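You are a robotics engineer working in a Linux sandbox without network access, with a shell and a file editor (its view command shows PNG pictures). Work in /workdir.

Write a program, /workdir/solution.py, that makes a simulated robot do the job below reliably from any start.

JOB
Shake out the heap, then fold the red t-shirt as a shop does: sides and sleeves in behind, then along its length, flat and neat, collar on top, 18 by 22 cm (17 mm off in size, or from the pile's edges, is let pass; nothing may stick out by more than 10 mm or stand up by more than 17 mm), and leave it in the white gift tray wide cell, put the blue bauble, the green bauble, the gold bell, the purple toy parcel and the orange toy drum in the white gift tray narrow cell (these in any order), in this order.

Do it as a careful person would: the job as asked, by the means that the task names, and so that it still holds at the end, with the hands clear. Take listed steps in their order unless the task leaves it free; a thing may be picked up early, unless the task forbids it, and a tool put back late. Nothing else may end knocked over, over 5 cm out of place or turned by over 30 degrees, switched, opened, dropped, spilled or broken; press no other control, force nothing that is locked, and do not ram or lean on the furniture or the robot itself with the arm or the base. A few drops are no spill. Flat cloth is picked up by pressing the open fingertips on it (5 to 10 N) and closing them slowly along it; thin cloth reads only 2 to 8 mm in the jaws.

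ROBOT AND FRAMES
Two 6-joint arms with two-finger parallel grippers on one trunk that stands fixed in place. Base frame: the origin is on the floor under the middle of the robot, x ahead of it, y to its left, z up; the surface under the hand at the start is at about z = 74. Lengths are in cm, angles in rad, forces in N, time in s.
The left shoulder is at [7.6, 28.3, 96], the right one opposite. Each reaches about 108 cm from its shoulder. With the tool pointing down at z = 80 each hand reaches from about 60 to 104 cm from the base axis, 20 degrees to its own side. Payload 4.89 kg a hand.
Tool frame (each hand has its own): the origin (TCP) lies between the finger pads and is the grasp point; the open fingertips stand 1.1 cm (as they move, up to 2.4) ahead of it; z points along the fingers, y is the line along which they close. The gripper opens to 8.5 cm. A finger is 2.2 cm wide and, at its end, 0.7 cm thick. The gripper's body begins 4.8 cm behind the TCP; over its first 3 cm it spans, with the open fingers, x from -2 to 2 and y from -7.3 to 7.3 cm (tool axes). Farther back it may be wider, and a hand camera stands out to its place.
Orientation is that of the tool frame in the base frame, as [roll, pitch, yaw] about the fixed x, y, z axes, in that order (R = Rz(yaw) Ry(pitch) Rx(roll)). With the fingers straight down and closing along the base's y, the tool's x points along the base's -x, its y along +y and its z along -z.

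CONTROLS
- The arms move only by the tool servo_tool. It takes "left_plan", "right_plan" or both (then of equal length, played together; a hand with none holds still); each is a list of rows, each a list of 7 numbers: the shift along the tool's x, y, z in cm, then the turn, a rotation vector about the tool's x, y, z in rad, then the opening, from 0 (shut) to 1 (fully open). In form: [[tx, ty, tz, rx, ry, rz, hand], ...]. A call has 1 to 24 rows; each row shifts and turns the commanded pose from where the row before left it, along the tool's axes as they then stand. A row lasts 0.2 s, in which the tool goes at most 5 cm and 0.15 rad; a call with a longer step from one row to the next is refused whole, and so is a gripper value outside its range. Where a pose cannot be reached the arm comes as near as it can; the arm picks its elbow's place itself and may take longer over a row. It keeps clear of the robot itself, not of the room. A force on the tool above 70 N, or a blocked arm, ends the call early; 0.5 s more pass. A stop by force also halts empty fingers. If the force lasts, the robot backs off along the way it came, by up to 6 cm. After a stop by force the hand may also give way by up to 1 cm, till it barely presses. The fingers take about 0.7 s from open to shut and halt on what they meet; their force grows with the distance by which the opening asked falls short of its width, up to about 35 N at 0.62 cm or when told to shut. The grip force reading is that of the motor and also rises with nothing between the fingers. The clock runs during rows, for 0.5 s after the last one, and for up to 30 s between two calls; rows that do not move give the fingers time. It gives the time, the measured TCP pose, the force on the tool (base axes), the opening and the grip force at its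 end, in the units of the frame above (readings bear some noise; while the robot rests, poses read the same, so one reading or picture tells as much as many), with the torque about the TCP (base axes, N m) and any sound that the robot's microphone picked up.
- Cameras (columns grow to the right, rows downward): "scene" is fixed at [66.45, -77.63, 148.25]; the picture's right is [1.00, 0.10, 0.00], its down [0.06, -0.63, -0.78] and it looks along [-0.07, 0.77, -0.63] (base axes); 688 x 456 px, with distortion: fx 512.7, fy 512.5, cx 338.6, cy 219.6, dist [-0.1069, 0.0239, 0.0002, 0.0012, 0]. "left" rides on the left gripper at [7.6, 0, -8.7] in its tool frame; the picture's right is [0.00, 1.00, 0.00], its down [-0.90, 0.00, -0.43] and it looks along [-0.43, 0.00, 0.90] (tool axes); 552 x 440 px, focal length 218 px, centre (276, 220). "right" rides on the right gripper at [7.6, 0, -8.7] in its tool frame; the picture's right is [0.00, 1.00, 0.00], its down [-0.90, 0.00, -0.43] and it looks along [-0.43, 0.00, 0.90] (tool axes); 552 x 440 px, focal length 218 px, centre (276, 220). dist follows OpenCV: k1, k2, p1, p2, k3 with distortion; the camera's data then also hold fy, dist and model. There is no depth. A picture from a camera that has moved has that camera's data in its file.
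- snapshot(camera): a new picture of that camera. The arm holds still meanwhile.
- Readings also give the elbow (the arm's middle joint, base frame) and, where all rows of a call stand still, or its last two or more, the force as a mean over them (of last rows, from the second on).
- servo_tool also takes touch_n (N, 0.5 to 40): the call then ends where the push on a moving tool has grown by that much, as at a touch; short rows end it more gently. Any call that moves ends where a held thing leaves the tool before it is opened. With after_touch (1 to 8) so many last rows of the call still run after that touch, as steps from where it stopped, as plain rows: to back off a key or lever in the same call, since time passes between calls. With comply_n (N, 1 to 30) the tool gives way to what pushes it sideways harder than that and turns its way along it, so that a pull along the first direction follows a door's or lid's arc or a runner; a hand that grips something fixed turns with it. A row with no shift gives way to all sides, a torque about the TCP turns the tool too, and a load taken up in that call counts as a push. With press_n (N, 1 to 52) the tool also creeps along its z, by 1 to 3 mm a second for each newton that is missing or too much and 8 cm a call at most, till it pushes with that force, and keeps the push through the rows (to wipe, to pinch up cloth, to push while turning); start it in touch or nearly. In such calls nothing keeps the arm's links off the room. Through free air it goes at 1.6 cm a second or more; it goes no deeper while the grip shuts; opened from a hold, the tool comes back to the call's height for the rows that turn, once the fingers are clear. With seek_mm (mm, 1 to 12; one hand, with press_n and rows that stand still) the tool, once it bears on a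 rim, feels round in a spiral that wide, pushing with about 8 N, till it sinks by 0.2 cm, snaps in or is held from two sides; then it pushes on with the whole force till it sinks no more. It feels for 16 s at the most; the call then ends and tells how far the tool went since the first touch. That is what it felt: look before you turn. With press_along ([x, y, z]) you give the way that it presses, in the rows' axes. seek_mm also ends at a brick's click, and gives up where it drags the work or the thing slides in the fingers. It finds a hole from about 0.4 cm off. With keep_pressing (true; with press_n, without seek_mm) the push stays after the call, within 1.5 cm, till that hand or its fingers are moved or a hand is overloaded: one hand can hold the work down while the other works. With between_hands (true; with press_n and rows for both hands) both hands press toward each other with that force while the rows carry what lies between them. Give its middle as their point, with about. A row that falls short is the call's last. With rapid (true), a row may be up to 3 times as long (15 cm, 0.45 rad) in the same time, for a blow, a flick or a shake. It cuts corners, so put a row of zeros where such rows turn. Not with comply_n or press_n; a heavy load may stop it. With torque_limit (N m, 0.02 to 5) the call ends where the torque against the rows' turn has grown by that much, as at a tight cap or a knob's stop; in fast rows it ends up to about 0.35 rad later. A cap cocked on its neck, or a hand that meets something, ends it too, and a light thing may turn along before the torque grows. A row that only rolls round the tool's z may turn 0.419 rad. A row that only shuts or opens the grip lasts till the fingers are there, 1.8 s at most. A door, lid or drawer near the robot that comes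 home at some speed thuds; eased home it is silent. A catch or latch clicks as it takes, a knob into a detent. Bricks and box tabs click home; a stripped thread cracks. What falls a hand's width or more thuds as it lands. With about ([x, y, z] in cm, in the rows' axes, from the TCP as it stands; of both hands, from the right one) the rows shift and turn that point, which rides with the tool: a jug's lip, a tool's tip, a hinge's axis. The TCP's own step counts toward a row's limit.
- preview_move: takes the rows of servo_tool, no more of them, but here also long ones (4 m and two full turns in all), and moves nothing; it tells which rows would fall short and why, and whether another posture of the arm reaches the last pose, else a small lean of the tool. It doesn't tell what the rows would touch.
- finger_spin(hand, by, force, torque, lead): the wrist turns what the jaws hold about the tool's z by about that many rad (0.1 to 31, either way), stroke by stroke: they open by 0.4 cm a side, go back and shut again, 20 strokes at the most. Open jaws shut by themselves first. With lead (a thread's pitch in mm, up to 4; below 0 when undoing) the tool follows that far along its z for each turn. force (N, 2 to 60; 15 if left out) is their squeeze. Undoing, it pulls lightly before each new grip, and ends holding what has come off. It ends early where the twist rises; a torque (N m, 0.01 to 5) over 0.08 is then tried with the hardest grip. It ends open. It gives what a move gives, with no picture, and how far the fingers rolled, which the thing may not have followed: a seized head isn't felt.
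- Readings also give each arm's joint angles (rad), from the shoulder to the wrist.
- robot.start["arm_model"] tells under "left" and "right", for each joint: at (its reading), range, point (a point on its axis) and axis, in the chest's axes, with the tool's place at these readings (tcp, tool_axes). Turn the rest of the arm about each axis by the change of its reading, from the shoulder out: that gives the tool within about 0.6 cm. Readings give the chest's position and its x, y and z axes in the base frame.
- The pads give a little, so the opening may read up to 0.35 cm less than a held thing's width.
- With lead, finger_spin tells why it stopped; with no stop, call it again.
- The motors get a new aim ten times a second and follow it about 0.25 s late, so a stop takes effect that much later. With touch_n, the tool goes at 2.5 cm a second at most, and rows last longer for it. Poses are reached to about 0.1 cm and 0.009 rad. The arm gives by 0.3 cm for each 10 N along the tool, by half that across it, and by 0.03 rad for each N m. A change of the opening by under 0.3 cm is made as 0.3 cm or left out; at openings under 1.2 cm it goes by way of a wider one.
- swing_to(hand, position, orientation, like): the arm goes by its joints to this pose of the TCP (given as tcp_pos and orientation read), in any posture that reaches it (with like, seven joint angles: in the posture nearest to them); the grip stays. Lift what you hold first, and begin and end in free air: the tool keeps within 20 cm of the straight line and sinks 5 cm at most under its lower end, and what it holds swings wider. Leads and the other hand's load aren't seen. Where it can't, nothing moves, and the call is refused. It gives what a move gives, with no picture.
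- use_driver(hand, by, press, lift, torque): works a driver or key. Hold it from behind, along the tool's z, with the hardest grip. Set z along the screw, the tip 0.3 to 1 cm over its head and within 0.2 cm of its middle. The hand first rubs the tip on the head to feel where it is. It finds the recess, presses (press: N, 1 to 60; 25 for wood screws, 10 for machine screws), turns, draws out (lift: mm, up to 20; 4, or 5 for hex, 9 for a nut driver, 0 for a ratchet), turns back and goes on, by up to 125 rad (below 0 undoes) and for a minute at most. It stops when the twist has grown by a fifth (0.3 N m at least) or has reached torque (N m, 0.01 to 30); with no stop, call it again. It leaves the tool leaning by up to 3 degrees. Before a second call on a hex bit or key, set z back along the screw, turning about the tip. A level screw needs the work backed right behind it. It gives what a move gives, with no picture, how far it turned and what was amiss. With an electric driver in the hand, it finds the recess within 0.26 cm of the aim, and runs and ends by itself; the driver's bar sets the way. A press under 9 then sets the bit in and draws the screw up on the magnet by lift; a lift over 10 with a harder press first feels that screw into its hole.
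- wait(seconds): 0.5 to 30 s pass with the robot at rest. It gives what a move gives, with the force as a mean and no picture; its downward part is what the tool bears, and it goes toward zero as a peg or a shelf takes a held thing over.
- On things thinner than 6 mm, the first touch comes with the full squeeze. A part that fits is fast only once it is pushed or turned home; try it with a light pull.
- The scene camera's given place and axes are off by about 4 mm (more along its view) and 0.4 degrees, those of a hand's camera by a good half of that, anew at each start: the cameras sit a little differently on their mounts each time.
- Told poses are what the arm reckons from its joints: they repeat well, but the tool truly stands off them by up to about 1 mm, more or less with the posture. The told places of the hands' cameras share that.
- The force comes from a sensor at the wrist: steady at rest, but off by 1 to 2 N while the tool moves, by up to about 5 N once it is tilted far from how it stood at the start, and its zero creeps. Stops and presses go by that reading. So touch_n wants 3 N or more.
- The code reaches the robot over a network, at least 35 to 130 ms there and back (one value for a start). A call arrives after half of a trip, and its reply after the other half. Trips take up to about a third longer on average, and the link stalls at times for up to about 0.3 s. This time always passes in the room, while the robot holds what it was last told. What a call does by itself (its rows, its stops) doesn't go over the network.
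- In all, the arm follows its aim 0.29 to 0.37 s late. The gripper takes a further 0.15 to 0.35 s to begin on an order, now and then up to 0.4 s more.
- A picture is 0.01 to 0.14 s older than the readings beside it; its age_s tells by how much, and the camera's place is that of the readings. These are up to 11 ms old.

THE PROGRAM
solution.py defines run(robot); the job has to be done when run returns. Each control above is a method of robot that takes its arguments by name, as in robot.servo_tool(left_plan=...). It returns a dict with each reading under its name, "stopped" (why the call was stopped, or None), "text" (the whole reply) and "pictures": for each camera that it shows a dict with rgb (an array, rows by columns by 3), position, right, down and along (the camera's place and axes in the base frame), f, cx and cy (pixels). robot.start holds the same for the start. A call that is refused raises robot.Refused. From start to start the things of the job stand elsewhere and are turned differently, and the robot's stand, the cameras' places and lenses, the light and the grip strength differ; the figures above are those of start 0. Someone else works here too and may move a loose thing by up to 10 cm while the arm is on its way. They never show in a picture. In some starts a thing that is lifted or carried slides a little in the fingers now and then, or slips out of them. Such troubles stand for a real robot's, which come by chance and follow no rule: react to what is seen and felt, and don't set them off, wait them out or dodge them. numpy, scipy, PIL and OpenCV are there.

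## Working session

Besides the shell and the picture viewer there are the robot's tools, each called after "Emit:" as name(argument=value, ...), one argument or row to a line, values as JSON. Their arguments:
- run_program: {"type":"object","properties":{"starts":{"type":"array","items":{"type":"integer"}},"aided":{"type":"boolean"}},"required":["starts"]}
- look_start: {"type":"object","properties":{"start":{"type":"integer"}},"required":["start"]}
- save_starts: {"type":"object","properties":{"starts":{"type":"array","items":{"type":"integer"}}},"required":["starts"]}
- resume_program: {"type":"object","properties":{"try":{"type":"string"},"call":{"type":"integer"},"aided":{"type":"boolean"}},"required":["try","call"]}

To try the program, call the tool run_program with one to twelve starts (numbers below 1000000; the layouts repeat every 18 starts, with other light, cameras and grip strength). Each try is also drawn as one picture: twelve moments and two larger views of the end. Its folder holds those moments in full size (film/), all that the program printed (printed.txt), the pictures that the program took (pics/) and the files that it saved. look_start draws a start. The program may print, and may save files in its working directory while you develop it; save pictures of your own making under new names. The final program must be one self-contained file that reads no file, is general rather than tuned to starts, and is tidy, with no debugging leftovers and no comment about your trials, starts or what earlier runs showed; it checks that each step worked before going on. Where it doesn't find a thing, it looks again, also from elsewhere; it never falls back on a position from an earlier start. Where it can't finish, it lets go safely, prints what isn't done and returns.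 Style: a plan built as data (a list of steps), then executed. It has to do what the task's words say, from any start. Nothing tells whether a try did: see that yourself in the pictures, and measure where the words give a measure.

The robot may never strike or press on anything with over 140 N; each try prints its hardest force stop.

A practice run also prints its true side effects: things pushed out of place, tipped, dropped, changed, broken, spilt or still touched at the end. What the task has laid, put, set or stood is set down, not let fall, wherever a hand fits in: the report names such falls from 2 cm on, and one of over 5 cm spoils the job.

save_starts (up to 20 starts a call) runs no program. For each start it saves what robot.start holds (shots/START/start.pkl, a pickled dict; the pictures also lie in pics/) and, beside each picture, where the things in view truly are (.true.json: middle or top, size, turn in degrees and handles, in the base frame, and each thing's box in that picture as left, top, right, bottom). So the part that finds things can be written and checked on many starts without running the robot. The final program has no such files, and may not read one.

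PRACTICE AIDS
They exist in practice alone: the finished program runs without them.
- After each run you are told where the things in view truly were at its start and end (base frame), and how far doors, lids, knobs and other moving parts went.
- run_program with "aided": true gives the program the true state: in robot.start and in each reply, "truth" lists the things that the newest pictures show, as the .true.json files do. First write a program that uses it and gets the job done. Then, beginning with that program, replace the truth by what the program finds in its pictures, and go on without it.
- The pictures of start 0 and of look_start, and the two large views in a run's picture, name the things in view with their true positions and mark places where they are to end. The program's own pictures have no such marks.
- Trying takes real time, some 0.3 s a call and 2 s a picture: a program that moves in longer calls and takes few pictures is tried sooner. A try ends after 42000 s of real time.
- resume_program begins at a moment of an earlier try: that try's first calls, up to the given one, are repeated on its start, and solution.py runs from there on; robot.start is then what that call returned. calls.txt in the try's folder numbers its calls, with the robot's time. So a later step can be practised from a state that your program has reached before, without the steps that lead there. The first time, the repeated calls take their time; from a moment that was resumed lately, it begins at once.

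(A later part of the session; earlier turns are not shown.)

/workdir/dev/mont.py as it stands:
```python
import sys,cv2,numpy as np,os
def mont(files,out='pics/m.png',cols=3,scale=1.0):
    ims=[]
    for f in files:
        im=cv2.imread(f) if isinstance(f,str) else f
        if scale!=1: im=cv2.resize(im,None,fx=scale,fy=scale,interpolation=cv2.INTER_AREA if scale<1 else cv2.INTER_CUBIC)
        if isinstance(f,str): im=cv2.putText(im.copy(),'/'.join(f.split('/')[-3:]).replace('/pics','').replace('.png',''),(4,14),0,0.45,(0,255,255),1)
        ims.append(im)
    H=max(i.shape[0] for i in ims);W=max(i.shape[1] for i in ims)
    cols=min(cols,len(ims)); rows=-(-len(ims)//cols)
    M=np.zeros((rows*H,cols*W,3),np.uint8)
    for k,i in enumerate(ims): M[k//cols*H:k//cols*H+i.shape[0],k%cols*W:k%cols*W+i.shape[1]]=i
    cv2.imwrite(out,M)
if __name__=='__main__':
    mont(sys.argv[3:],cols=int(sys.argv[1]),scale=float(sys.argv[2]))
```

Emit:
run_program(
  starts=[0,2,3,8,10,11,12,13,14,15,16,17],
  aided=true,
)

```text
start 0: the program ran to its end; ended at 197 s after 95 calls; force stops 0; side effects: none; picture: runs/049_start0/film.png
truly, at the start (base frame, cm): white gift tray wide cell top [56.0, 23.6, 74.4], turned -90.0 degrees; red t-shirt middle [50.0, -19.2, 77.6], its own corners (two of the hem, then the upper outer ends) [[43.8, -19.6, 74.1], [49.0, -19.1, 74.1], [53.7, -28.8, 74.1], [45.5, -12.3, 74.1]], the middle of its top edge [56.6, -20.7, 75.0], 18% lying open; blue bauble middle [37.0, 11.4, 76.5], turned -86.0 degrees; white gift tray narrow cell top [56.0, 8.6, 74.4], turned -90.0 degrees; green bauble middle [37.4, 5.4, 76.5], turned -86.0 degrees; gold bell middle [36.7, 17.4, 75.9], turned -86.0 degrees; purple toy parcel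 middle [36.3, 23.4, 75.8], turned -80.0 degrees; orange toy drum middle [35.9, 29.4, 75.7], turned -86.0 degrees; white gift tray middle [56.0, 20.5, 76.0], turned -90.0 degrees; trimmings card middle [36.7, 17.4, 74.4], turned -86.0 degrees; checked tea towel middle [89.7, 12.1, 76.9], its own corners [[81.0, 22.6, 76.1], [88.7, 21.5, 74.1], [95.7, 1.6, 74.2], [83.9, 17.1, 80.3]], 16% lying open
truly, at the end (base frame, cm): white gift tray wide cell top [56.0, 23.6, 74.4], turned -90.0 degrees; red t-shirt middle [53.2, 23.1, 76.2], its own corners (two of the hem, then the upper outer ends) [[62.1, 26.2, 77.5], [60.0, 21.4, 74.9], [57.0, 28.8, 76.0], [57.1, 21.9, 76.7]], the middle of its top edge [63.7, 22.1, 76.2], 24% lying open; blue bauble middle [37.0, 11.4, 76.5], turned -86.0 degrees; white gift tray narrow cell top [56.0, 8.6, 74.4], turned -90.0 degrees; green bauble middle [37.4, 5.4, 76.5], turned -86.0 degrees; gold bell middle [36.7, 17.4, 75.9], turned -86.0 degrees; purple toy parcel middle [36.3, 23.4, 75.8], turned -80.0 degrees; orange toy drum middle [35.9, 29.4, 75.7], turned -86.0 degrees; white gift tray middle [56.0, 20.5, 76.0], turned -90.0 degrees; trimmings card middle [36.7, 17.4, 74.4], turned -86.0 degrees; checked tea towel middle [89.7, 12.1, 76.9], its own corners [[81.0, 22.6, 76.1], [88.7, 21.5, 74.1], [95.7, 1.6, 74.2], [83.9, 17.1, 80.3]], 16% lying open; short yellow candle middle [36.0, -59.5, 75.8], turned -90.0 degrees; shirt carton middle [86.9, -27.2, 76.5], turned -101.0 degrees
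   2 s  Done: find the mat.
   2 s  Done: set0.
  62 s  Done: shake out the heap0.
  92 s  Done: spread the shirt0.
 118 s  Done: fold the left side in0.
 142 s  Done: fold the right side in0.
The pile is 17.4 to 18.3 cm wide, 21.8 cm long and 4.7 cm high; its edges stick out by 0.9 cm, the hem by -0.0 cm, and it stands up by 1.7 cm.
 195 s  Done: fold it into the wide cell0.
All steps are done.

start 2: the program ran to its end; ended at 317 s after 148 calls; force stops 0; side effects: none; picture: runs/049_start2/film.png
truly, at the start (base frame, cm): white gift tray wide cell top [56.0, 23.6, 74.4], turned -90.0 degrees; red t-shirt middle [50.0, -19.2, 77.6], its own corners (two of the hem, then the upper outer ends) [[43.8, -19.6, 74.1], [49.0, -19.1, 74.1], [53.7, -28.8, 74.1], [45.5, -12.3, 74.1]], the middle of its top edge [56.6, -20.7, 75.0], 18% lying open; blue bauble middle [37.3, 15.1, 76.5], turned -88.0 degrees; white gift tray narrow cell top [56.0, 8.6, 74.4], turned -90.0 degrees; green bauble middle [37.5, 9.1, 76.5], turned -88.0 degrees; gold bell middle [37.2, 21.1, 75.9], turned -88.0 degrees; purple toy parcel middle [37.0, 27.1, 75.8], turned -82.0 degrees; orange toy drum middle [36.8, 33.1, 75.7], turned -88.0 degrees; white gift tray middle [56.0, 20.5, 76.0], turned -90.0 degrees; trimmings card middle [37.2, 21.1, 74.4], turned -88.0 degrees
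truly, at the end (base frame, cm): white gift tray wide cell top [56.0, 23.6, 74.4], turned -90.0 degrees; red t-shirt middle [53.7, 24.0, 76.1], its own corners (two of the hem, then the upper outer ends) [[62.1, 34.5, 76.6], [61.3, 19.5, 74.8], [58.6, 27.3, 76.2], [57.7, 19.5, 75.5]], the middle of its top edge [65.0, 23.0, 74.6], 27% lying open; blue bauble middle [37.3, 15.1, 76.5], turned -88.0 degrees; white gift tray narrow cell top [56.0, 8.6, 74.4], turned -90.0 degrees; green bauble middle [37.5, 9.1, 76.5], turned -88.0 degrees; gold bell middle [37.2, 21.1, 75.9], turned -88.0 degrees; purple toy parcel middle [37.0, 27.1, 75.8], turned -82.0 degrees; orange toy drum middle [36.8, 33.1, 75.7], turned -88.0 degrees; white gift tray middle [56.0, 20.5, 76.0], turned -90.0 degrees; trimmings card middle [37.2, 21.1, 74.4], turned -88.0 degrees; checked tea towel middle [89.7, 12.1, 76.9], its own corners [[81.0, 22.6, 76.1], [88.7, 21.5, 74.1], [95.7, 1.6, 74.2], [83.9, 17.1, 80.3]], 16% lying open; short yellow candle middle [36.0, -59.5, 75.8], turned -90.0 degrees; shirt carton middle [87.1, -27.9, 76.5], turned -84.0 degrees
   3 s  Done: find the mat.
   3 s  Done: set0.
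 115 s  Done: shake out the heap0.
 209 s  Done: spread the shirt0.
 234 s  Done: fold the left side in0.
 261 s  Done: fold the right side in0.
The cloth hides the tray; going by the look just before.
The pile is 18.8 to 21.3 cm wide, 22.6 cm long and 4.1 cm high; its edges stick out by 1.9 cm, the hem by -0.4 cm, and it stands up by 1.2 cm.
 315 s  Could not fold it into the wide cell0: the pile is off in size.
Not done: fold it into the wide cell0.

start 3: the program ran to its end; ended at 201 s after 96 calls; force stops 0; side effects: none; picture: runs/049_start3/film.png
truly, at the start (base frame, cm): white gift tray wide cell top [66.0, 23.6, 74.4], turned -90.0 degrees; red t-shirt middle [60.0, -19.2, 77.6], its own corners (two of the hem, then the upper outer ends) [[53.8, -19.6, 74.1], [59.0, -19.2, 74.1], [63.7, -28.8, 74.1], [55.5, -12.4, 74.1]], the middle of its top edge [66.6, -20.7, 75.0], 18% lying open; blue bauble middle [45.8, 10.3, 76.5], turned -86.0 degrees; white gift tray narrow cell top [66.0, 8.6, 74.4], turned -90.0 degrees; green bauble middle [46.2, 4.3, 76.5], turned -86.0 degrees; gold bell middle [45.4, 16.3, 75.9], turned -86.0 degrees; purple toy parcel middle [45.0, 22.3, 75.8], turned -80.0 degrees; orange toy drum middle [44.6, 28.2, 75.7], turned -86.0 degrees; white gift tray middle [66.0, 20.5, 76.0], turned -90.0 degrees; trimmings card middle [45.4, 16.3, 74.4], turned -86.0 degrees
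truly, at the end (base frame, cm): white gift tray wide cell top [66.0, 23.6, 74.4], turned -90.0 degrees; red t-shirt middle [62.9, 24.2, 76.2], its own corners (two of the hem, then the upper outer ends) [[72.2, 29.6, 74.9], [71.6, 20.6, 75.9], [66.2, 24.3, 77.8], [66.9, 24.8, 76.4]], the middle of its top edge [74.2, 23.2, 74.6], 26% lying open; blue bauble middle [45.8, 10.3, 76.5], turned -86.0 degrees; white gift tray narrow cell top [66.0, 8.6, 74.4], turned -90.0 degrees; green bauble middle [46.2, 4.3, 76.5], turned -86.0 degrees; gold bell middle [45.4, 16.3, 75.9], turned -86.0 degrees; purple toy parcel middle [45.0, 22.3, 75.8], turned -80.0 degrees; orange toy drum middle [44.6, 28.2, 75.7], turned -86.0 degrees; white gift tray middle [66.0, 20.5, 76.0], turned -90.0 degrees; trimmings card middle [45.4, 16.3, 74.4], turned -86.0 degrees; checked tea towel middle [99.7, 12.1, 76.9], its own corners [[91.0, 22.5, 76.1], [98.7, 21.5, 74.1], [105.7, 1.5, 74.2], [93.9, 17.1, 80.3]], 16% lying open; short yellow candle middle [46.0, -59.5, 75.8], turned -90.0 degrees; shirt carton middle [94.5, -36.5, 76.5], turned -100.0 degrees; short red candle middle [46.0, -66.0, 75.8], turned -90.0 degrees
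   4 s  Done: find the mat.
   4 s  Done: set0.
  63 s  Done: shake out the heap0.
  94 s  Done: spread the shirt0.
 116 s  Done: fold the left side in0.
 143 s  Done: fold the right side in0.
The pile is 18.6 to 19.9 cm wide, 21.0 cm long and 5.2 cm high; its edges stick out by 1.0 cm, the hem by -0.8 cm, and it stands up by 2.0 cm.
 199 s  Could not fold it into the wide cell0: the pile is off in size.
Not done: fold it into the wide cell0.

start 8: the program ran to its end; ended at 197 s after 95 calls; force stops 0; side effects: none; picture: runs/049_start8/film.png
truly, at the start (base frame, cm): white gift tray wide cell top [56.0, 23.6, 74.4], turned -90.0 degrees; red t-shirt middle [50.0, -19.2, 77.6], its own corners (two of the hem, then the upper outer ends) [[43.8, -19.6, 74.1], [49.0, -19.1, 74.1], [53.7, -28.8, 74.1], [45.5, -12.3, 74.1]], the middle of its top edge [56.6, -20.7, 75.0], 18% lying open; blue bauble middle [36.0, 20.1, 76.5], turned -85.0 degrees; white gift tray narrow cell top [56.0, 8.6, 74.4], turned -90.0 degrees; green bauble middle [36.5, 14.1, 76.5], turned -85.0 degrees; gold bell middle [35.5, 26.1, 75.9], turned -85.0 degrees; purple toy parcel middle [34.9, 32.0, 75.8], turned -79.0 degrees; orange toy drum middle [34.4, 38.0, 75.7], turned -85.0 degrees; white gift tray middle [56.0, 20.5, 76.0], turned -90.0 degrees
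truly, at the end (base frame, cm): white gift tray wide cell top [56.0, 23.6, 74.4], turned -90.0 degrees; red t-shirt middle [53.5, 23.0, 76.1], its own corners (two of the hem, then the upper outer ends) [[63.5, 28.5, 75.0], [64.0, 19.4, 75.1], [57.5, 24.6, 76.6], [59.1, 21.3, 75.4]], the middle of its top edge [63.3, 22.1, 74.6], 25% lying open; blue bauble middle [36.0, 20.1, 76.5], turned -85.0 degrees; white gift tray narrow cell top [56.0, 8.6, 74.4], turned -90.0 degrees; green bauble middle [36.5, 14.1, 76.5], turned -85.0 degrees; gold bell middle [35.5, 26.1, 75.9], turned -85.0 degrees; purple toy parcel middle [34.9, 32.0, 75.8], turned -79.0 degrees; orange toy drum middle [34.4, 38.0, 75.7], turned -85.0 degrees; white gift tray middle [56.0, 20.5, 76.0], turned -90.0 degrees; trimmings card middle [35.5, 26.1, 74.4], turned -85.0 degrees; checked tea towel middle [89.7, 12.1, 76.9], its own corners [[81.0, 22.6, 76.1], [88.7, 21.5, 74.1], [95.7, 1.6, 74.2], [83.9, 17.1, 80.3]], 16% lying open; short yellow candle middle [36.0, -59.5, 75.8], turned -90.0 degrees; shirt carton middle [84.2, -31.0, 76.5], turned -61.0 degrees
   3 s  Done: find the mat.
   3 s  Done: set0.
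  59 s  Done: shake out the heap0.
  94 s  Done: spread the shirt0.
 117 s  Done: fold the left side in0.
 142 s  Done: fold the right side in0.
The pile is 17.3 to 18.5 cm wide, 21.8 cm long and 4.4 cm high; its edges stick out by 0.8 cm, the hem by -0.4 cm, and it stands up by 1.7 cm.
 195 s  Done: fold it into the wide cell0.
All steps are done.

start 10: the program ran to its end; ended at 198 s after 94 calls; force stops 0; side effects: none; picture: runs/049_start10/film.png
truly, at the start (base frame, cm): white gift tray wide cell top [56.0, 28.6, 74.4], turned -90.0 degrees; red t-shirt middle [50.0, -14.2, 77.6], its own corners (two of the hem, then the upper outer ends) [[43.8, -14.6, 74.1], [49.1, -14.1, 74.1], [53.7, -23.8, 74.1], [45.5, -7.3, 74.1]], the middle of its top edge [56.6, -15.7, 75.0], 18% lying open; blue bauble middle [35.8, 16.5, 76.5], turned -93.0 degrees; white gift tray narrow cell top [56.0, 13.6, 74.4], turned -90.0 degrees; green bauble middle [35.5, 10.5, 76.5], turned -93.0 degrees; gold bell middle [36.1, 22.5, 75.9], turned -93.0 degrees; purple toy parcel middle [36.4, 28.5, 75.8], turned -87.0 degrees; orange toy drum middle [36.7, 34.4, 75.7], turned -93.0 degrees; white gift tray middle [56.0, 25.5, 76.0], turned -90.0 degrees; trimmings card middle [36.1, 22.5, 74.4], turned -93.0 degrees
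truly, at the end (base frame, cm): white gift tray wide cell top [56.0, 28.6, 74.4], turned -90.0 degrees; red t-shirt middle [53.6, 28.8, 76.0], its own corners (two of the hem, then the upper outer ends) [[64.1, 31.1, 74.6], [62.8, 24.5, 76.5], [58.5, 32.1, 77.6], [56.8, 26.4, 75.5]], the middle of its top edge [64.3, 30.2, 75.6], 27% lying open; blue bauble middle [35.8, 16.5, 76.5], turned -93.0 degrees; white gift tray narrow cell top [56.0, 13.6, 74.4], turned -90.0 degrees; green bauble middle [35.5, 10.5, 76.5], turned -93.0 degrees; gold bell middle [36.1, 22.5, 75.9], turned -93.0 degrees; purple toy parcel middle [36.4, 28.5, 75.8], turned -87.0 degrees; orange toy drum middle [36.7, 34.4, 75.7], turned -93.0 degrees; white gift tray middle [56.0, 25.5, 76.0], turned -90.0 degrees; trimmings card middle [36.1, 22.5, 74.4], turned -93.0 degrees; checked tea towel middle [89.7, 17.1, 76.9], its own corners [[81.0, 27.6, 76.1], [88.7, 26.6, 74.1], [95.7, 6.6, 74.2], [83.9, 22.2, 80.3]], 16% lying open; short yellow candle middle [36.0, -54.5, 75.8], turned -90.0 degrees; shirt carton middle [87.6, -30.3, 76.5], turned -84.0 degrees
   2 s  Done: find the mat.
   2 s  Done: set0.
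  52 s  Done: shake out the heap0.
  87 s  Done: spread the shirt0.
 115 s  Done: fold the left side in0.
 140 s  Done: fold the right side in0.
The pile is 18.8 to 19.7 cm wide, 21.6 cm long and 4.1 cm high; its edges stick out by 0.8 cm, the hem by 0.0 cm, and it stands up by 1.2 cm.
 195 s  Could not fold it into the wide cell0: the pile is off in size.
Not done: fold it into the wide cell0.

start 11: the program ran to its end; ended at 284 s after 127 calls; force stops 0; side effects: none; picture: runs/049_start11/film.png
truly, at the start (base frame, cm): white gift tray wide cell top [51.0, 8.6, 74.4], turned -90.0 degrees; red t-shirt middle [44.0, -35.8, 77.6], its own corners (two of the hem, then the upper outer ends) [[50.2, -35.4, 74.1], [44.9, -35.9, 74.1], [40.3, -26.2, 74.1], [48.5, -42.7, 74.1]], the middle of its top edge [37.4, -34.3, 75.0], 18% lying open; blue bauble middle [31.2, -3.8, 76.5], turned -94.0 degrees; white gift tray narrow cell top [51.0, -6.4, 74.4], turned -90.0 degrees; green bauble middle [30.8, -9.8, 76.5], turned -94.0 degrees; gold bell middle [31.6, 2.2, 75.9], turned -94.0 degrees; purple toy parcel middle [32.0, 8.2, 75.8], turned -88.0 degrees; orange toy drum middle [32.3, 14.2, 75.7], turned -94.0 degrees; white gift tray middle [51.0, 5.5, 76.0], turned -90.0 degrees; checked tea towel middle [84.7, -2.9, 76.9], its own corners [[76.0, 7.6, 76.1], [83.7, 6.6, 74.1], [90.7, -13.4, 74.2], [78.9, 2.2, 80.3]], 16% lying open; shirt carton middle [81.3, -44.5, 76.5], turned -100.0 degrees; trimmings card middle [31.6, 2.2, 74.4], turned -94.0 degrees
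truly, at the end (base frame, cm): white gift tray wide cell top [51.0, 8.6, 74.4], turned -90.0 degrees; red t-shirt middle [48.7, 8.8, 75.9], its own corners (two of the hem, then the upper outer ends) [[60.3, 14.7, 76.0], [58.4, 7.1, 75.8], [53.0, 11.4, 76.5], [52.1, 4.2, 75.6]], the middle of its top edge [58.7, 8.3, 75.4], 25% lying open; blue bauble middle [31.2, -3.8, 76.5], turned -94.0 degrees; white gift tray narrow cell top [51.0, -6.4, 74.4], turned -90.0 degrees; green bauble middle [30.8, -9.8, 76.5], turned -94.0 degrees; gold bell middle [31.6, 2.2, 75.9], turned -94.0 degrees; purple toy parcel middle [32.0, 8.2, 75.8], turned -88.0 degrees; orange toy drum middle [32.3, 14.2, 75.7], turned -94.0 degrees; white gift tray middle [51.0, 5.5, 76.0], turned -90.0 degrees; trimmings card middle [31.6, 2.2, 74.4], turned -94.0 degrees; checked tea towel middle [84.7, -2.9, 76.9], its own corners [[76.0, 7.6, 76.1], [83.7, 6.6, 74.1], [90.7, -13.4, 74.2], [78.9, 2.2, 80.3]], 16% lying open; short yellow candle middle [31.0, -74.5, 75.8], turned -90.0 degrees; shirt carton middle [81.3, -44.5, 76.5], turned -100.0 degrees
   2 s  Done: find the mat.
   2 s  Done: set0.
  68 s  Done: shake out the heap0.
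 169 s  Done: spread the shirt0.
 199 s  Done: fold the left side in0.
 226 s  Could not fold the right side in0: the strip is 15.2 to 16.7 cm wide.
The pile is 17.3 to 18.3 cm wide, 22.1 cm long and 4.0 cm high; its edges stick out by 0.6 cm, the hem by 0.1 cm, and it stands up by 1.2 cm.
 281 s  Done: fold it into the wide cell0.
Not done: fold the right side in0.

start 12: the program ran to its end; ended at 277 s after 128 calls; force stops 0; side effects: none; picture: runs/049_start12/film.png
truly, at the start (base frame, cm): white gift tray wide cell top [66.0, 23.6, 74.4], turned -90.0 degrees; red t-shirt middle [59.0, -20.9, 77.6], its own corners (two of the hem, then the upper outer ends) [[65.2, -20.4, 74.1], [59.9, -20.9, 74.1], [55.3, -11.2, 74.1], [63.4, -27.7, 74.1]], the middle of its top edge [52.4, -19.4, 75.0], 18% lying open; blue bauble middle [46.2, 11.7, 76.5], turned -92.0 degrees; white gift tray narrow cell top [66.0, 8.6, 74.4], turned -90.0 degrees; green bauble middle [46.0, 5.7, 76.5], turned -92.0 degrees; gold bell middle [46.5, 17.7, 75.9], turned -92.0 degrees; purple toy parcel middle [46.8, 23.7, 75.8], turned -86.0 degrees; orange toy drum middle [47.0, 29.7, 75.7], turned -92.0 degrees; white gift tray middle [66.0, 20.5, 76.0], turned -90.0 degrees; trimmings card middle [46.5, 17.7, 74.4], turned -92.0 degrees
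truly, at the end (base frame, cm): white gift tray wide cell top [66.0, 23.6, 74.4], turned -90.0 degrees; red t-shirt middle [63.7, 23.7, 75.9], its own corners (two of the hem, then the upper outer ends) [[75.9, 29.5, 75.1], [74.8, 21.0, 75.8], [66.6, 29.1, 77.1], [66.7, 20.1, 75.3]], the middle of its top edge [74.3, 23.4, 75.8], 25% lying open; blue bauble middle [46.2, 11.7, 76.5], turned -92.0 degrees; white gift tray narrow cell top [66.0, 8.6, 74.4], turned -90.0 degrees; green bauble middle [46.0, 5.7, 76.5], turned -92.0 degrees; gold bell middle [46.5, 17.7, 75.9], turned -92.0 degrees; purple toy parcel middle [46.8, 23.7, 75.8], turned -86.0 degrees; orange toy drum middle [47.0, 29.7, 75.7], turned -92.0 degrees; white gift tray middle [66.0, 20.5, 76.0], turned -90.0 degrees; trimmings card middle [46.5, 17.7, 74.4], turned -92.0 degrees; checked tea towel middle [99.7, 12.1, 76.9], its own corners [[91.0, 22.5, 76.1], [98.7, 21.5, 74.1], [105.7, 1.5, 74.2], [93.9, 17.1, 80.3]], 16% lying open; short yellow candle middle [46.0, -59.5, 75.8], turned -90.0 degrees; shirt carton middle [95.5, -34.2, 76.5], turned -97.0 degrees
   4 s  Done: find the mat.
   4 s  Done: set0.
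  68 s  Done: shake out the heap0.
 169 s  Done: spread the shirt0.
 197 s  Done: fold the left side in0.
 224 s  Done: fold the right side in0.
The pile is 17.0 to 17.4 cm wide, 21.7 cm long and 4.4 cm high; its edges stick out by 0.5 cm, the hem by 0.0 cm, and it stands up by 1.5 cm.
 275 s  Done: fold it into the wide cell0.
All steps are done.

start 13: the program ran to its end; ended at 314 s after 152 calls; force stops 0; side effects: none; picture: runs/049_start13/film.png
truly, at the start (base frame, cm): white gift tray wide cell top [66.0, 8.6, 74.4], turned -90.0 degrees; red t-shirt middle [59.0, -35.9, 77.6], its own corners (two of the hem, then the upper outer ends) [[65.2, -35.4, 74.1], [59.9, -35.9, 74.1], [55.3, -26.2, 74.1], [63.4, -42.7, 74.1]], the middle of its top edge [52.4, -34.4, 75.0], 18% lying open; blue bauble middle [47.4, 3.2, 76.5], turned -91.0 degrees; white gift tray narrow cell top [66.0, -6.4, 74.4], turned -90.0 degrees; green bauble middle [47.3, -2.8, 76.5], turned -91.0 degrees; gold bell middle [47.5, 9.2, 75.9], turned -91.0 degrees; purple toy parcel middle [47.6, 15.2, 75.8], turned -85.0 degrees; orange toy drum middle [47.6, 21.2, 75.7], turned -91.0 degrees; trimmings card middle [47.5, 9.2, 74.4], turned -91.0 degrees; white gift tray middle [66.0, 5.5, 76.0], turned -90.0 degrees
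truly, at the end (base frame, cm): white gift tray wide cell top [66.0, 8.6, 74.4], turned -90.0 degrees; red t-shirt middle [68.9, 9.1, 75.8], its own corners (two of the hem, then the upper outer ends) [[57.7, 6.5, 75.5], [56.3, 12.4, 75.5], [65.7, 6.9, 75.3], [67.5, 12.6, 77.2]], the middle of its top edge [59.6, 10.0, 76.5], 26% lying open; blue bauble middle [47.4, 3.2, 76.5], turned -91.0 degrees; white gift tray narrow cell top [66.0, -6.4, 74.4], turned -90.0 degrees; green bauble middle [47.3, -2.8, 76.5], turned -91.0 degrees; gold bell middle [47.5, 9.2, 75.9], turned -91.0 degrees; purple toy parcel middle [47.6, 15.2, 75.8], turned -85.0 degrees; orange toy drum middle [47.6, 21.2, 75.7], turned -91.0 degrees; white gift tray middle [66.0, 5.5, 76.0], turned -90.0 degrees; trimmings card middle [47.5, 9.2, 74.4], turned -91.0 degrees; checked tea towel middle [99.7, -2.9, 76.9], its own corners [[91.0, 7.5, 76.1], [98.7, 6.5, 74.1], [105.7, -13.5, 74.2], [93.9, 2.1, 80.3]], 16% lying open; short yellow candle middle [46.0, -74.5, 75.8], turned -90.0 degrees; shirt carton middle [95.7, -43.7, 76.5], turned -79.0 degrees; short red candle middle [46.0, -81.0, 75.8], turned -90.0 degrees
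   4 s  Done: find the mat.
   4 s  Done: set0.
  26 s  Could not shake out the heap0: the right hand lost what it held.
  89 s  Done: shake out the heap0.
 212 s  Done: spread the shirt0.
 239 s  Done: fold the left side in0.
 259 s  Done: fold the right side in0.
The pile is 17.5 to 18.2 cm wide, 22.3 cm long and 3.7 cm high; its edges stick out by 0.5 cm, the hem by 1.7 cm, and it stands up by 1.0 cm.
 311 s  Could not fold it into the wide cell0: something sticks out of the pile.
Not done: fold it into the wide cell0.

start 14: the program ran to its end; ended at 265 s after 124 calls; force stops 0; side effects: none; picture: runs/049_start14/film.png
truly, at the start (base frame, cm): white gift tray wide cell top [61.0, 18.6, 74.4], turned -90.0 degrees; red t-shirt middle [55.0, -24.2, 77.6], its own corners (two of the hem, then the upper outer ends) [[48.8, -24.6, 74.1], [54.0, -24.1, 74.1], [58.7, -33.8, 74.1], [50.5, -17.3, 74.1]], the middle of its top edge [61.6, -25.7, 75.0], 18% lying open; blue bauble middle [40.3, 13.4, 76.5], turned -95.0 degrees; white gift tray narrow cell top [61.0, 3.6, 74.4], turned -90.0 degrees; green bauble middle [39.8, 7.5, 76.5], turned -95.0 degrees; gold bell middle [40.8, 19.4, 75.9], turned -95.0 degrees; purple toy parcel middle [41.3, 25.4, 75.8], turned -89.0 degrees; orange toy drum middle [41.9, 31.4, 75.7], turned -95.0 degrees; trimmings card middle [40.8, 19.4, 74.4], turned -95.0 degrees; white gift tray middle [61.0, 15.5, 76.0], turned -90.0 degrees
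truly, at the end (base frame, cm): white gift tray wide cell top [61.0, 18.6, 74.4], turned -90.0 degrees; red t-shirt middle [58.0, 19.2, 75.7], its own corners (two of the hem, then the upper outer ends) [[67.2, 21.3, 74.7], [68.6, 11.0, 75.7], [59.4, 24.2, 76.7], [61.0, 17.6, 74.8]], the middle of its top edge [69.1, 18.7, 74.6], 28% lying open; blue bauble middle [40.3, 13.4, 76.5], turned -95.0 degrees; white gift tray narrow cell top [61.0, 3.6, 74.4], turned -90.0 degrees; green bauble middle [39.8, 7.5, 76.5], turned -95.0 degrees; gold bell middle [40.8, 19.4, 75.9], turned -95.0 degrees; purple toy parcel middle [41.3, 25.4, 75.8], turned -89.0 degrees; orange toy drum middle [41.9, 31.4, 75.7], turned -95.0 degrees; white gift tray middle [61.0, 15.5, 76.0], turned -90.0 degrees; trimmings card middle [40.8, 19.4, 74.4], turned -95.0 degrees; checked tea towel middle [94.7, 7.1, 76.9], its own corners [[86.0, 17.5, 76.1], [93.7, 16.5, 74.1], [100.7, -3.5, 74.2], [88.9, 12.1, 80.3]], 16% lying open; shirt carton middle [88.2, -37.7, 76.5], turned -96.0 degrees; short yellow candle middle [41.0, -64.5, 75.8], turned -90.0 degrees; short red candle middle [41.0, -71.0, 75.8], turned -90.0 degrees
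   5 s  Done: find the mat.
   5 s  Done: set0.
  60 s  Done: shake out the heap0.
 156 s  Done: spread the shirt0.
 183 s  Done: fold the left side in0.
 208 s  Done: fold the right side in0.
The cloth hides the tray; going by the look just before.
The pile is 18.3 to 19.3 cm wide, 22.8 cm long and 3.1 cm high; its edges stick out by 0.9 cm, the hem by -0.9 cm, and it stands up by 0.6 cm.
 263 s  Done: fold it into the wide cell0.
All steps are done.

start 15: the program ran to its end; ended at 282 s after 131 calls; force stops 0; side effects: none; picture: runs/049_start15/film.png
truly, at the start (base frame, cm): white gift tray wide cell top [51.0, 8.6, 74.4], turned -90.0 degrees; red t-shirt middle [44.0, -35.8, 77.6], its own corners (two of the hem, then the upper outer ends) [[50.2, -35.4, 74.1], [44.9, -35.9, 74.1], [40.3, -26.2, 74.1], [48.5, -42.7, 74.1]], the middle of its top edge [37.4, -34.3, 75.0], 18% lying open; blue bauble middle [30.2, -2.4, 76.5], turned -95.0 degrees; white gift tray narrow cell top [51.0, -6.4, 74.4], turned -90.0 degrees; green bauble middle [29.6, -8.4, 76.5], turned -95.0 degrees; gold bell middle [30.7, 3.5, 75.9], turned -95.0 degrees; purple toy parcel middle [31.3, 9.5, 75.8], turned -89.0 degrees; orange toy drum middle [31.8, 15.5, 75.7], turned -95.0 degrees; white gift tray middle [51.0, 5.5, 76.0], turned -90.0 degrees; checked tea towel middle [84.7, -2.9, 76.9], its own corners [[76.0, 7.6, 76.1], [83.7, 6.6, 74.1], [90.7, -13.4, 74.2], [78.9, 2.2, 80.3]], 16% lying open; trimmings card middle [30.7, 3.5, 74.4], turned -95.0 degrees; shirt carton middle [78.5, -49.3, 76.5], turned -91.0 degrees
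truly, at the end (base frame, cm): white gift tray wide cell top [51.0, 8.6, 74.4], turned -90.0 degrees; red t-shirt middle [48.4, 8.5, 75.8], its own corners (two of the hem, then the upper outer ends) [[58.5, 12.2, 75.5], [56.6, 5.8, 75.6], [52.7, 12.1, 76.8], [52.1, 7.1, 76.5]], the middle of its top edge [58.4, 8.3, 74.7], 26% lying open; blue bauble middle [30.2, -2.4, 76.5], turned -95.0 degrees; white gift tray narrow cell top [51.0, -6.4, 74.4], turned -90.0 degrees; green bauble middle [29.6, -8.4, 76.5], turned -95.0 degrees; gold bell middle [30.7, 3.5, 75.9], turned -95.0 degrees; purple toy parcel middle [31.3, 9.5, 75.8], turned -89.0 degrees; orange toy drum middle [31.8, 15.5, 75.7], turned -95.0 degrees; white gift tray middle [51.0, 5.5, 76.0], turned -90.0 degrees; trimmings card middle [30.7, 3.5, 74.4], turned -95.0 degrees; checked tea towel middle [84.7, -2.9, 76.9], its own corners [[76.0, 7.6, 76.1], [83.7, 6.6, 74.1], [90.7, -13.4, 74.2], [78.9, 2.2, 80.3]], 16% lying open; shirt carton middle [78.5, -49.3, 76.5], turned -91.0 degrees; short yellow candle middle [31.0, -74.5, 75.8], turned -90.0 degrees
   2 s  Done: find the mat.
   2 s  Done: set0.
  72 s  Done: shake out the heap0.
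 170 s  Done: spread the shirt0.
 196 s  Done: fold the left side in0.
 225 s  Done: fold the right side in0.
The pile is 19.0 to 19.8 cm wide, 21.8 cm long and 4.2 cm high; its edges stick out by 0.7 cm, the hem by -0.9 cm, and it stands up by 1.3 cm.
 280 s  Could not fold it into the wide cell0: the pile is off in size.
Not done: fold it into the wide cell0.

start 16: the program ran to its end; ended at 267 s after 122 calls; force stops 0; side effects: none; picture: runs/049_start16/film.png
truly, at the start (base frame, cm): white gift tray wide cell top [56.0, 13.6, 74.4], turned -90.0 degrees; red t-shirt middle [49.0, -30.9, 77.6], its own corners (two of the hem, then the upper outer ends) [[55.2, -30.4, 74.1], [49.9, -30.9, 74.1], [45.3, -21.2, 74.1], [53.4, -37.7, 74.1]], the middle of its top edge [42.4, -29.4, 75.0], 18% lying open; blue bauble middle [37.3, 11.5, 76.5], turned -90.0 degrees; white gift tray narrow cell top [56.0, -1.4, 74.4], turned -90.0 degrees; green bauble middle [37.2, 5.5, 76.5], turned -90.0 degrees; gold bell middle [37.3, 17.5, 75.9], turned -90.0 degrees; purple toy parcel middle [37.4, 23.5, 75.8], turned -84.0 degrees; orange toy drum middle [37.4, 29.5, 75.7], turned -90.0 degrees; white gift tray middle [56.0, 10.5, 76.0], turned -90.0 degrees; trimmings card middle [37.3, 17.5, 74.4], turned -90.0 degrees; shirt carton middle [83.6, -45.5, 76.5], turned -74.0 degrees; checked tea towel middle [89.7, 2.1, 76.9], its own corners [[81.0, 12.6, 76.1], [88.7, 11.5, 74.1], [95.7, -8.4, 74.2], [83.9, 7.1, 80.3]], 16% lying open
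truly, at the end (base frame, cm): white gift tray wide cell top [56.0, 13.6, 74.4], turned -90.0 degrees; red t-shirt middle [53.9, 13.0, 75.7], its own corners (two of the hem, then the upper outer ends) [[66.4, 15.5, 75.5], [65.4, 7.9, 75.7], [56.9, 18.0, 75.8], [58.0, 8.1, 75.4]], the middle of its top edge [63.8, 11.8, 76.3], 26% lying open; blue bauble middle [37.3, 11.5, 76.5], turned -90.0 degrees; white gift tray narrow cell top [56.0, -1.4, 74.4], turned -90.0 degrees; green bauble middle [37.2, 5.5, 76.5], turned -90.0 degrees; gold bell middle [37.3, 17.5, 75.9], turned -90.0 degrees; purple toy parcel middle [37.4, 23.5, 75.8], turned -84.0 degrees; orange toy drum middle [37.4, 29.5, 75.7], turned -90.0 degrees; white gift tray middle [56.0, 10.5, 76.0], turned -90.0 degrees; trimmings card middle [37.3, 17.5, 74.4], turned -90.0 degrees; checked tea towel middle [89.7, 2.1, 76.9], its own corners [[81.0, 12.6, 76.1], [88.7, 11.5, 74.1], [95.7, -8.4, 74.2], [83.9, 7.1, 80.3]], 16% lying open; shirt carton middle [83.6, -45.5, 76.5], turned -74.0 degrees; short yellow candle middle [36.0, -69.5, 75.8], turned -90.0 degrees
   2 s  Done: find the mat.
   2 s  Done: set0.
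  61 s  Done: shake out the heap0.
 160 s  Done: spread the shirt0.
 188 s  Done: fold the left side in0.
 213 s  Done: fold the right side in0.
The pile is 17.4 to 18.7 cm wide, 22.1 cm long and 3.3 cm high; its edges stick out by 0.8 cm, the hem by 0.2 cm, and it stands up by 0.8 cm.
 265 s  Done: fold it into the wide cell0.
All steps are done.

start 17: the program ran to its end; ended at 276 s after 125 calls; force stops 0; side effects: none; picture: runs/049_start17/film.png
truly, at the start (base frame, cm): white gift tray wide cell top [66.0, 13.6, 74.4], turned -90.0 degrees; red t-shirt middle [60.0, -29.2, 77.6], its own corners (two of the hem, then the upper outer ends) [[53.8, -29.6, 74.1], [59.0, -29.2, 74.1], [63.7, -38.8, 74.1], [55.5, -22.4, 74.1]], the middle of its top edge [66.6, -30.7, 75.0], 18% lying open; blue bauble middle [45.8, 1.7, 76.5], turned -94.0 degrees; white gift tray narrow cell top [66.0, -1.4, 74.4], turned -90.0 degrees; green bauble middle [45.5, -4.3, 76.5], turned -94.0 degrees; gold bell middle [46.2, 7.7, 75.9], turned -94.0 degrees; purple toy parcel middle [46.6, 13.6, 75.8], turned -88.0 degrees; orange toy drum middle [47.0, 19.6, 75.7], turned -94.0 degrees; white gift tray middle [66.0, 10.5, 76.0], turned -90.0 degrees; trimmings card middle [46.2, 7.7, 74.4], turned -94.0 degrees
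truly, at the end (base frame, cm): white gift tray wide cell top [66.0, 13.6, 74.4], turned -90.0 degrees; red t-shirt middle [63.7, 14.7, 76.2], its own corners (two of the hem, then the upper outer ends) [[76.4, 22.8, 76.2], [70.7, 9.9, 75.1], [67.8, 17.7, 77.6], [66.5, 11.0, 76.7]], the middle of its top edge [74.1, 14.9, 74.6], 26% lying open; blue bauble middle [45.8, 1.7, 76.5], turned -94.0 degrees; white gift tray narrow cell top [66.0, -1.4, 74.4], turned -90.0 degrees; green bauble middle [45.5, -4.3, 76.5], turned -94.0 degrees; gold bell middle [46.2, 7.7, 75.9], turned -94.0 degrees; purple toy parcel middle [46.6, 13.6, 75.8], turned -88.0 degrees; orange toy drum middle [47.0, 19.6, 75.7], turned -94.0 degrees; white gift tray middle [66.0, 10.5, 76.0], turned -90.0 degrees; trimmings card middle [46.2, 7.7, 74.4], turned -94.0 degrees; checked tea towel middle [99.7, 2.1, 76.9], its own corners [[91.0, 12.5, 76.1], [98.7, 11.5, 74.1], [105.7, -8.5, 74.2], [93.9, 7.1, 80.3]], 16% lying open; shirt carton middle [94.9, -44.4, 76.5], turned -71.0 degrees; short yellow candle middle [46.0, -69.5, 75.8], turned -90.0 degrees
   4 s  Done: find the mat.
   4 s  Done: set0.
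  64 s  Done: shake out the heap0.
 162 s  Done: spread the shirt0.
 190 s  Done: fold the left side in0.
 218 s  Done: fold the right side in0.
The pile is 18.5 to 19.4 cm wide, 23.2 cm long and 4.8 cm high; its edges stick out by 2.4 cm, the hem by 1.0 cm, and it stands up by 1.5 cm.
 274 s  Could not fold it into the wide cell0: something sticks out of the pile.
Not done: fold it into the wide cell0.
```

```bash
cd /workdir && python3 dev/tab2.py '049_*' && python3 dev/mont.py 6 1.0 $(for k in 0 3 10 12 14 16 2 8 11 13 15 17; do ls runs/049_start$k/pile_*.png; done)
```

```text
049_0   0.24 [17.3,17.5] 3.2                 | 17.3 17.1 17.1 n 8.9 8.2 t2.5 | L21.8 W18.3 U17.4 17.9 17.7 16.7 h4.7(4.6) b1.6 j 0.6 0.3 1.3 -1
049_2   0.26 [17.3,17.5] 2.3                 | 16.7 16.5 17.0 n 8.7 8.1 t3.6 | L22.6 W21.3 U18.8 20.9 18.7 16.5 h4.1(4.4) b1.2 j 0.6 1.9 0.9 -1
049_3   0.24 [17.3,17.5] 3.2                 | 17.1 17.1 17.7 n 8.6 9.2 t3.8 | L21.0 W19.9 U18.6 18.6 19.1 16.7 h5.2(5.1) b1.9 j 0.3 1.0 0.4 -1
049_8   0.26 [17.3,17.5] 2.3                 | 16.1 16.3 17.9 n 9.4 7.9 t3.1 | L21.8 W18.5 U17.3 17.9 17.3 15.8 h4.4(4.6) b1.6 j 0.6 0.6 1.2 -1
049_10  0.24 [17.3,17.5] 3.2                 | 17.7 17.6 17.6 n 8.7 9.0 t2.9 | L21.6 W19.7 U18.8 18.4 19.1 17.5 h4.1(4.1) b1.2 j 0.5 0.4 1.2 -1
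049_11  0.26 [17.3,17.5] 2.3                 | 15.4 15.4 16.7 n 9.0 8.0 t3.0 | L22.1 W18.3 U17.3 18.1 17.0 15.4 h4.0(4.1) b1.2 j 0.6 0.4 0.9 -1
049_12  0.24 [17.3,17.5] 3.2                 | 17.3 17.1 18.1 n 8.8 8.2 t3.0 | L21.7 W17.4 U17.0 17.0 17.1 16.8 h4.4(4.4) b1.5 j 0.2 0.2 0.9 -1
049_13  0.26 [17.3,17.5] 2.3                 | 17.5 17.2 17.4 n 8.3 9.6 t2.8 | L22.3 W18.2 U17.5 17.4 17.5 16.7 h3.7(3.8) b1.1 j 0.3 0.4 0.9 +1
049_14  0.24 [17.3,17.5] 3.2                 | 17.5 17.9 18.0 n 8.8 8.8 t2.6 | L22.8 W19.3 U18.3 19.1 18.4 17.1 h3.1(3.4) b0.6 j 0.5 0.5 1.3 -1
049_15  0.26 [17.3,17.5] 2.3                 | 17.1 17.1 18.3 n 8.8 8.9 t2.7 | L21.8 W19.8 U19.0 19.2 19.2 17.8 h4.2(4.0) b1.4 j 0.4 0.4 1.1 -1
049_16  0.24 [17.3,17.5] 3.2                 | 16.8 16.6 17.4 n 9.0 8.4 t2.8 | L22.1 W18.7 U17.4 17.6 17.6 15.9 h3.3(3.4) b0.8 j 0.5 0.8 0.7 -1
049_17  0.26 [17.3,17.5] 2.3                 | 17.7 17.4 16.7 n 8.8 8.9 t3.8 | L23.2 W19.4 U18.5 15.0 18.9 16.9 h4.8(4.8) b1.5 j 0.7 0.2 2.8 -1
```

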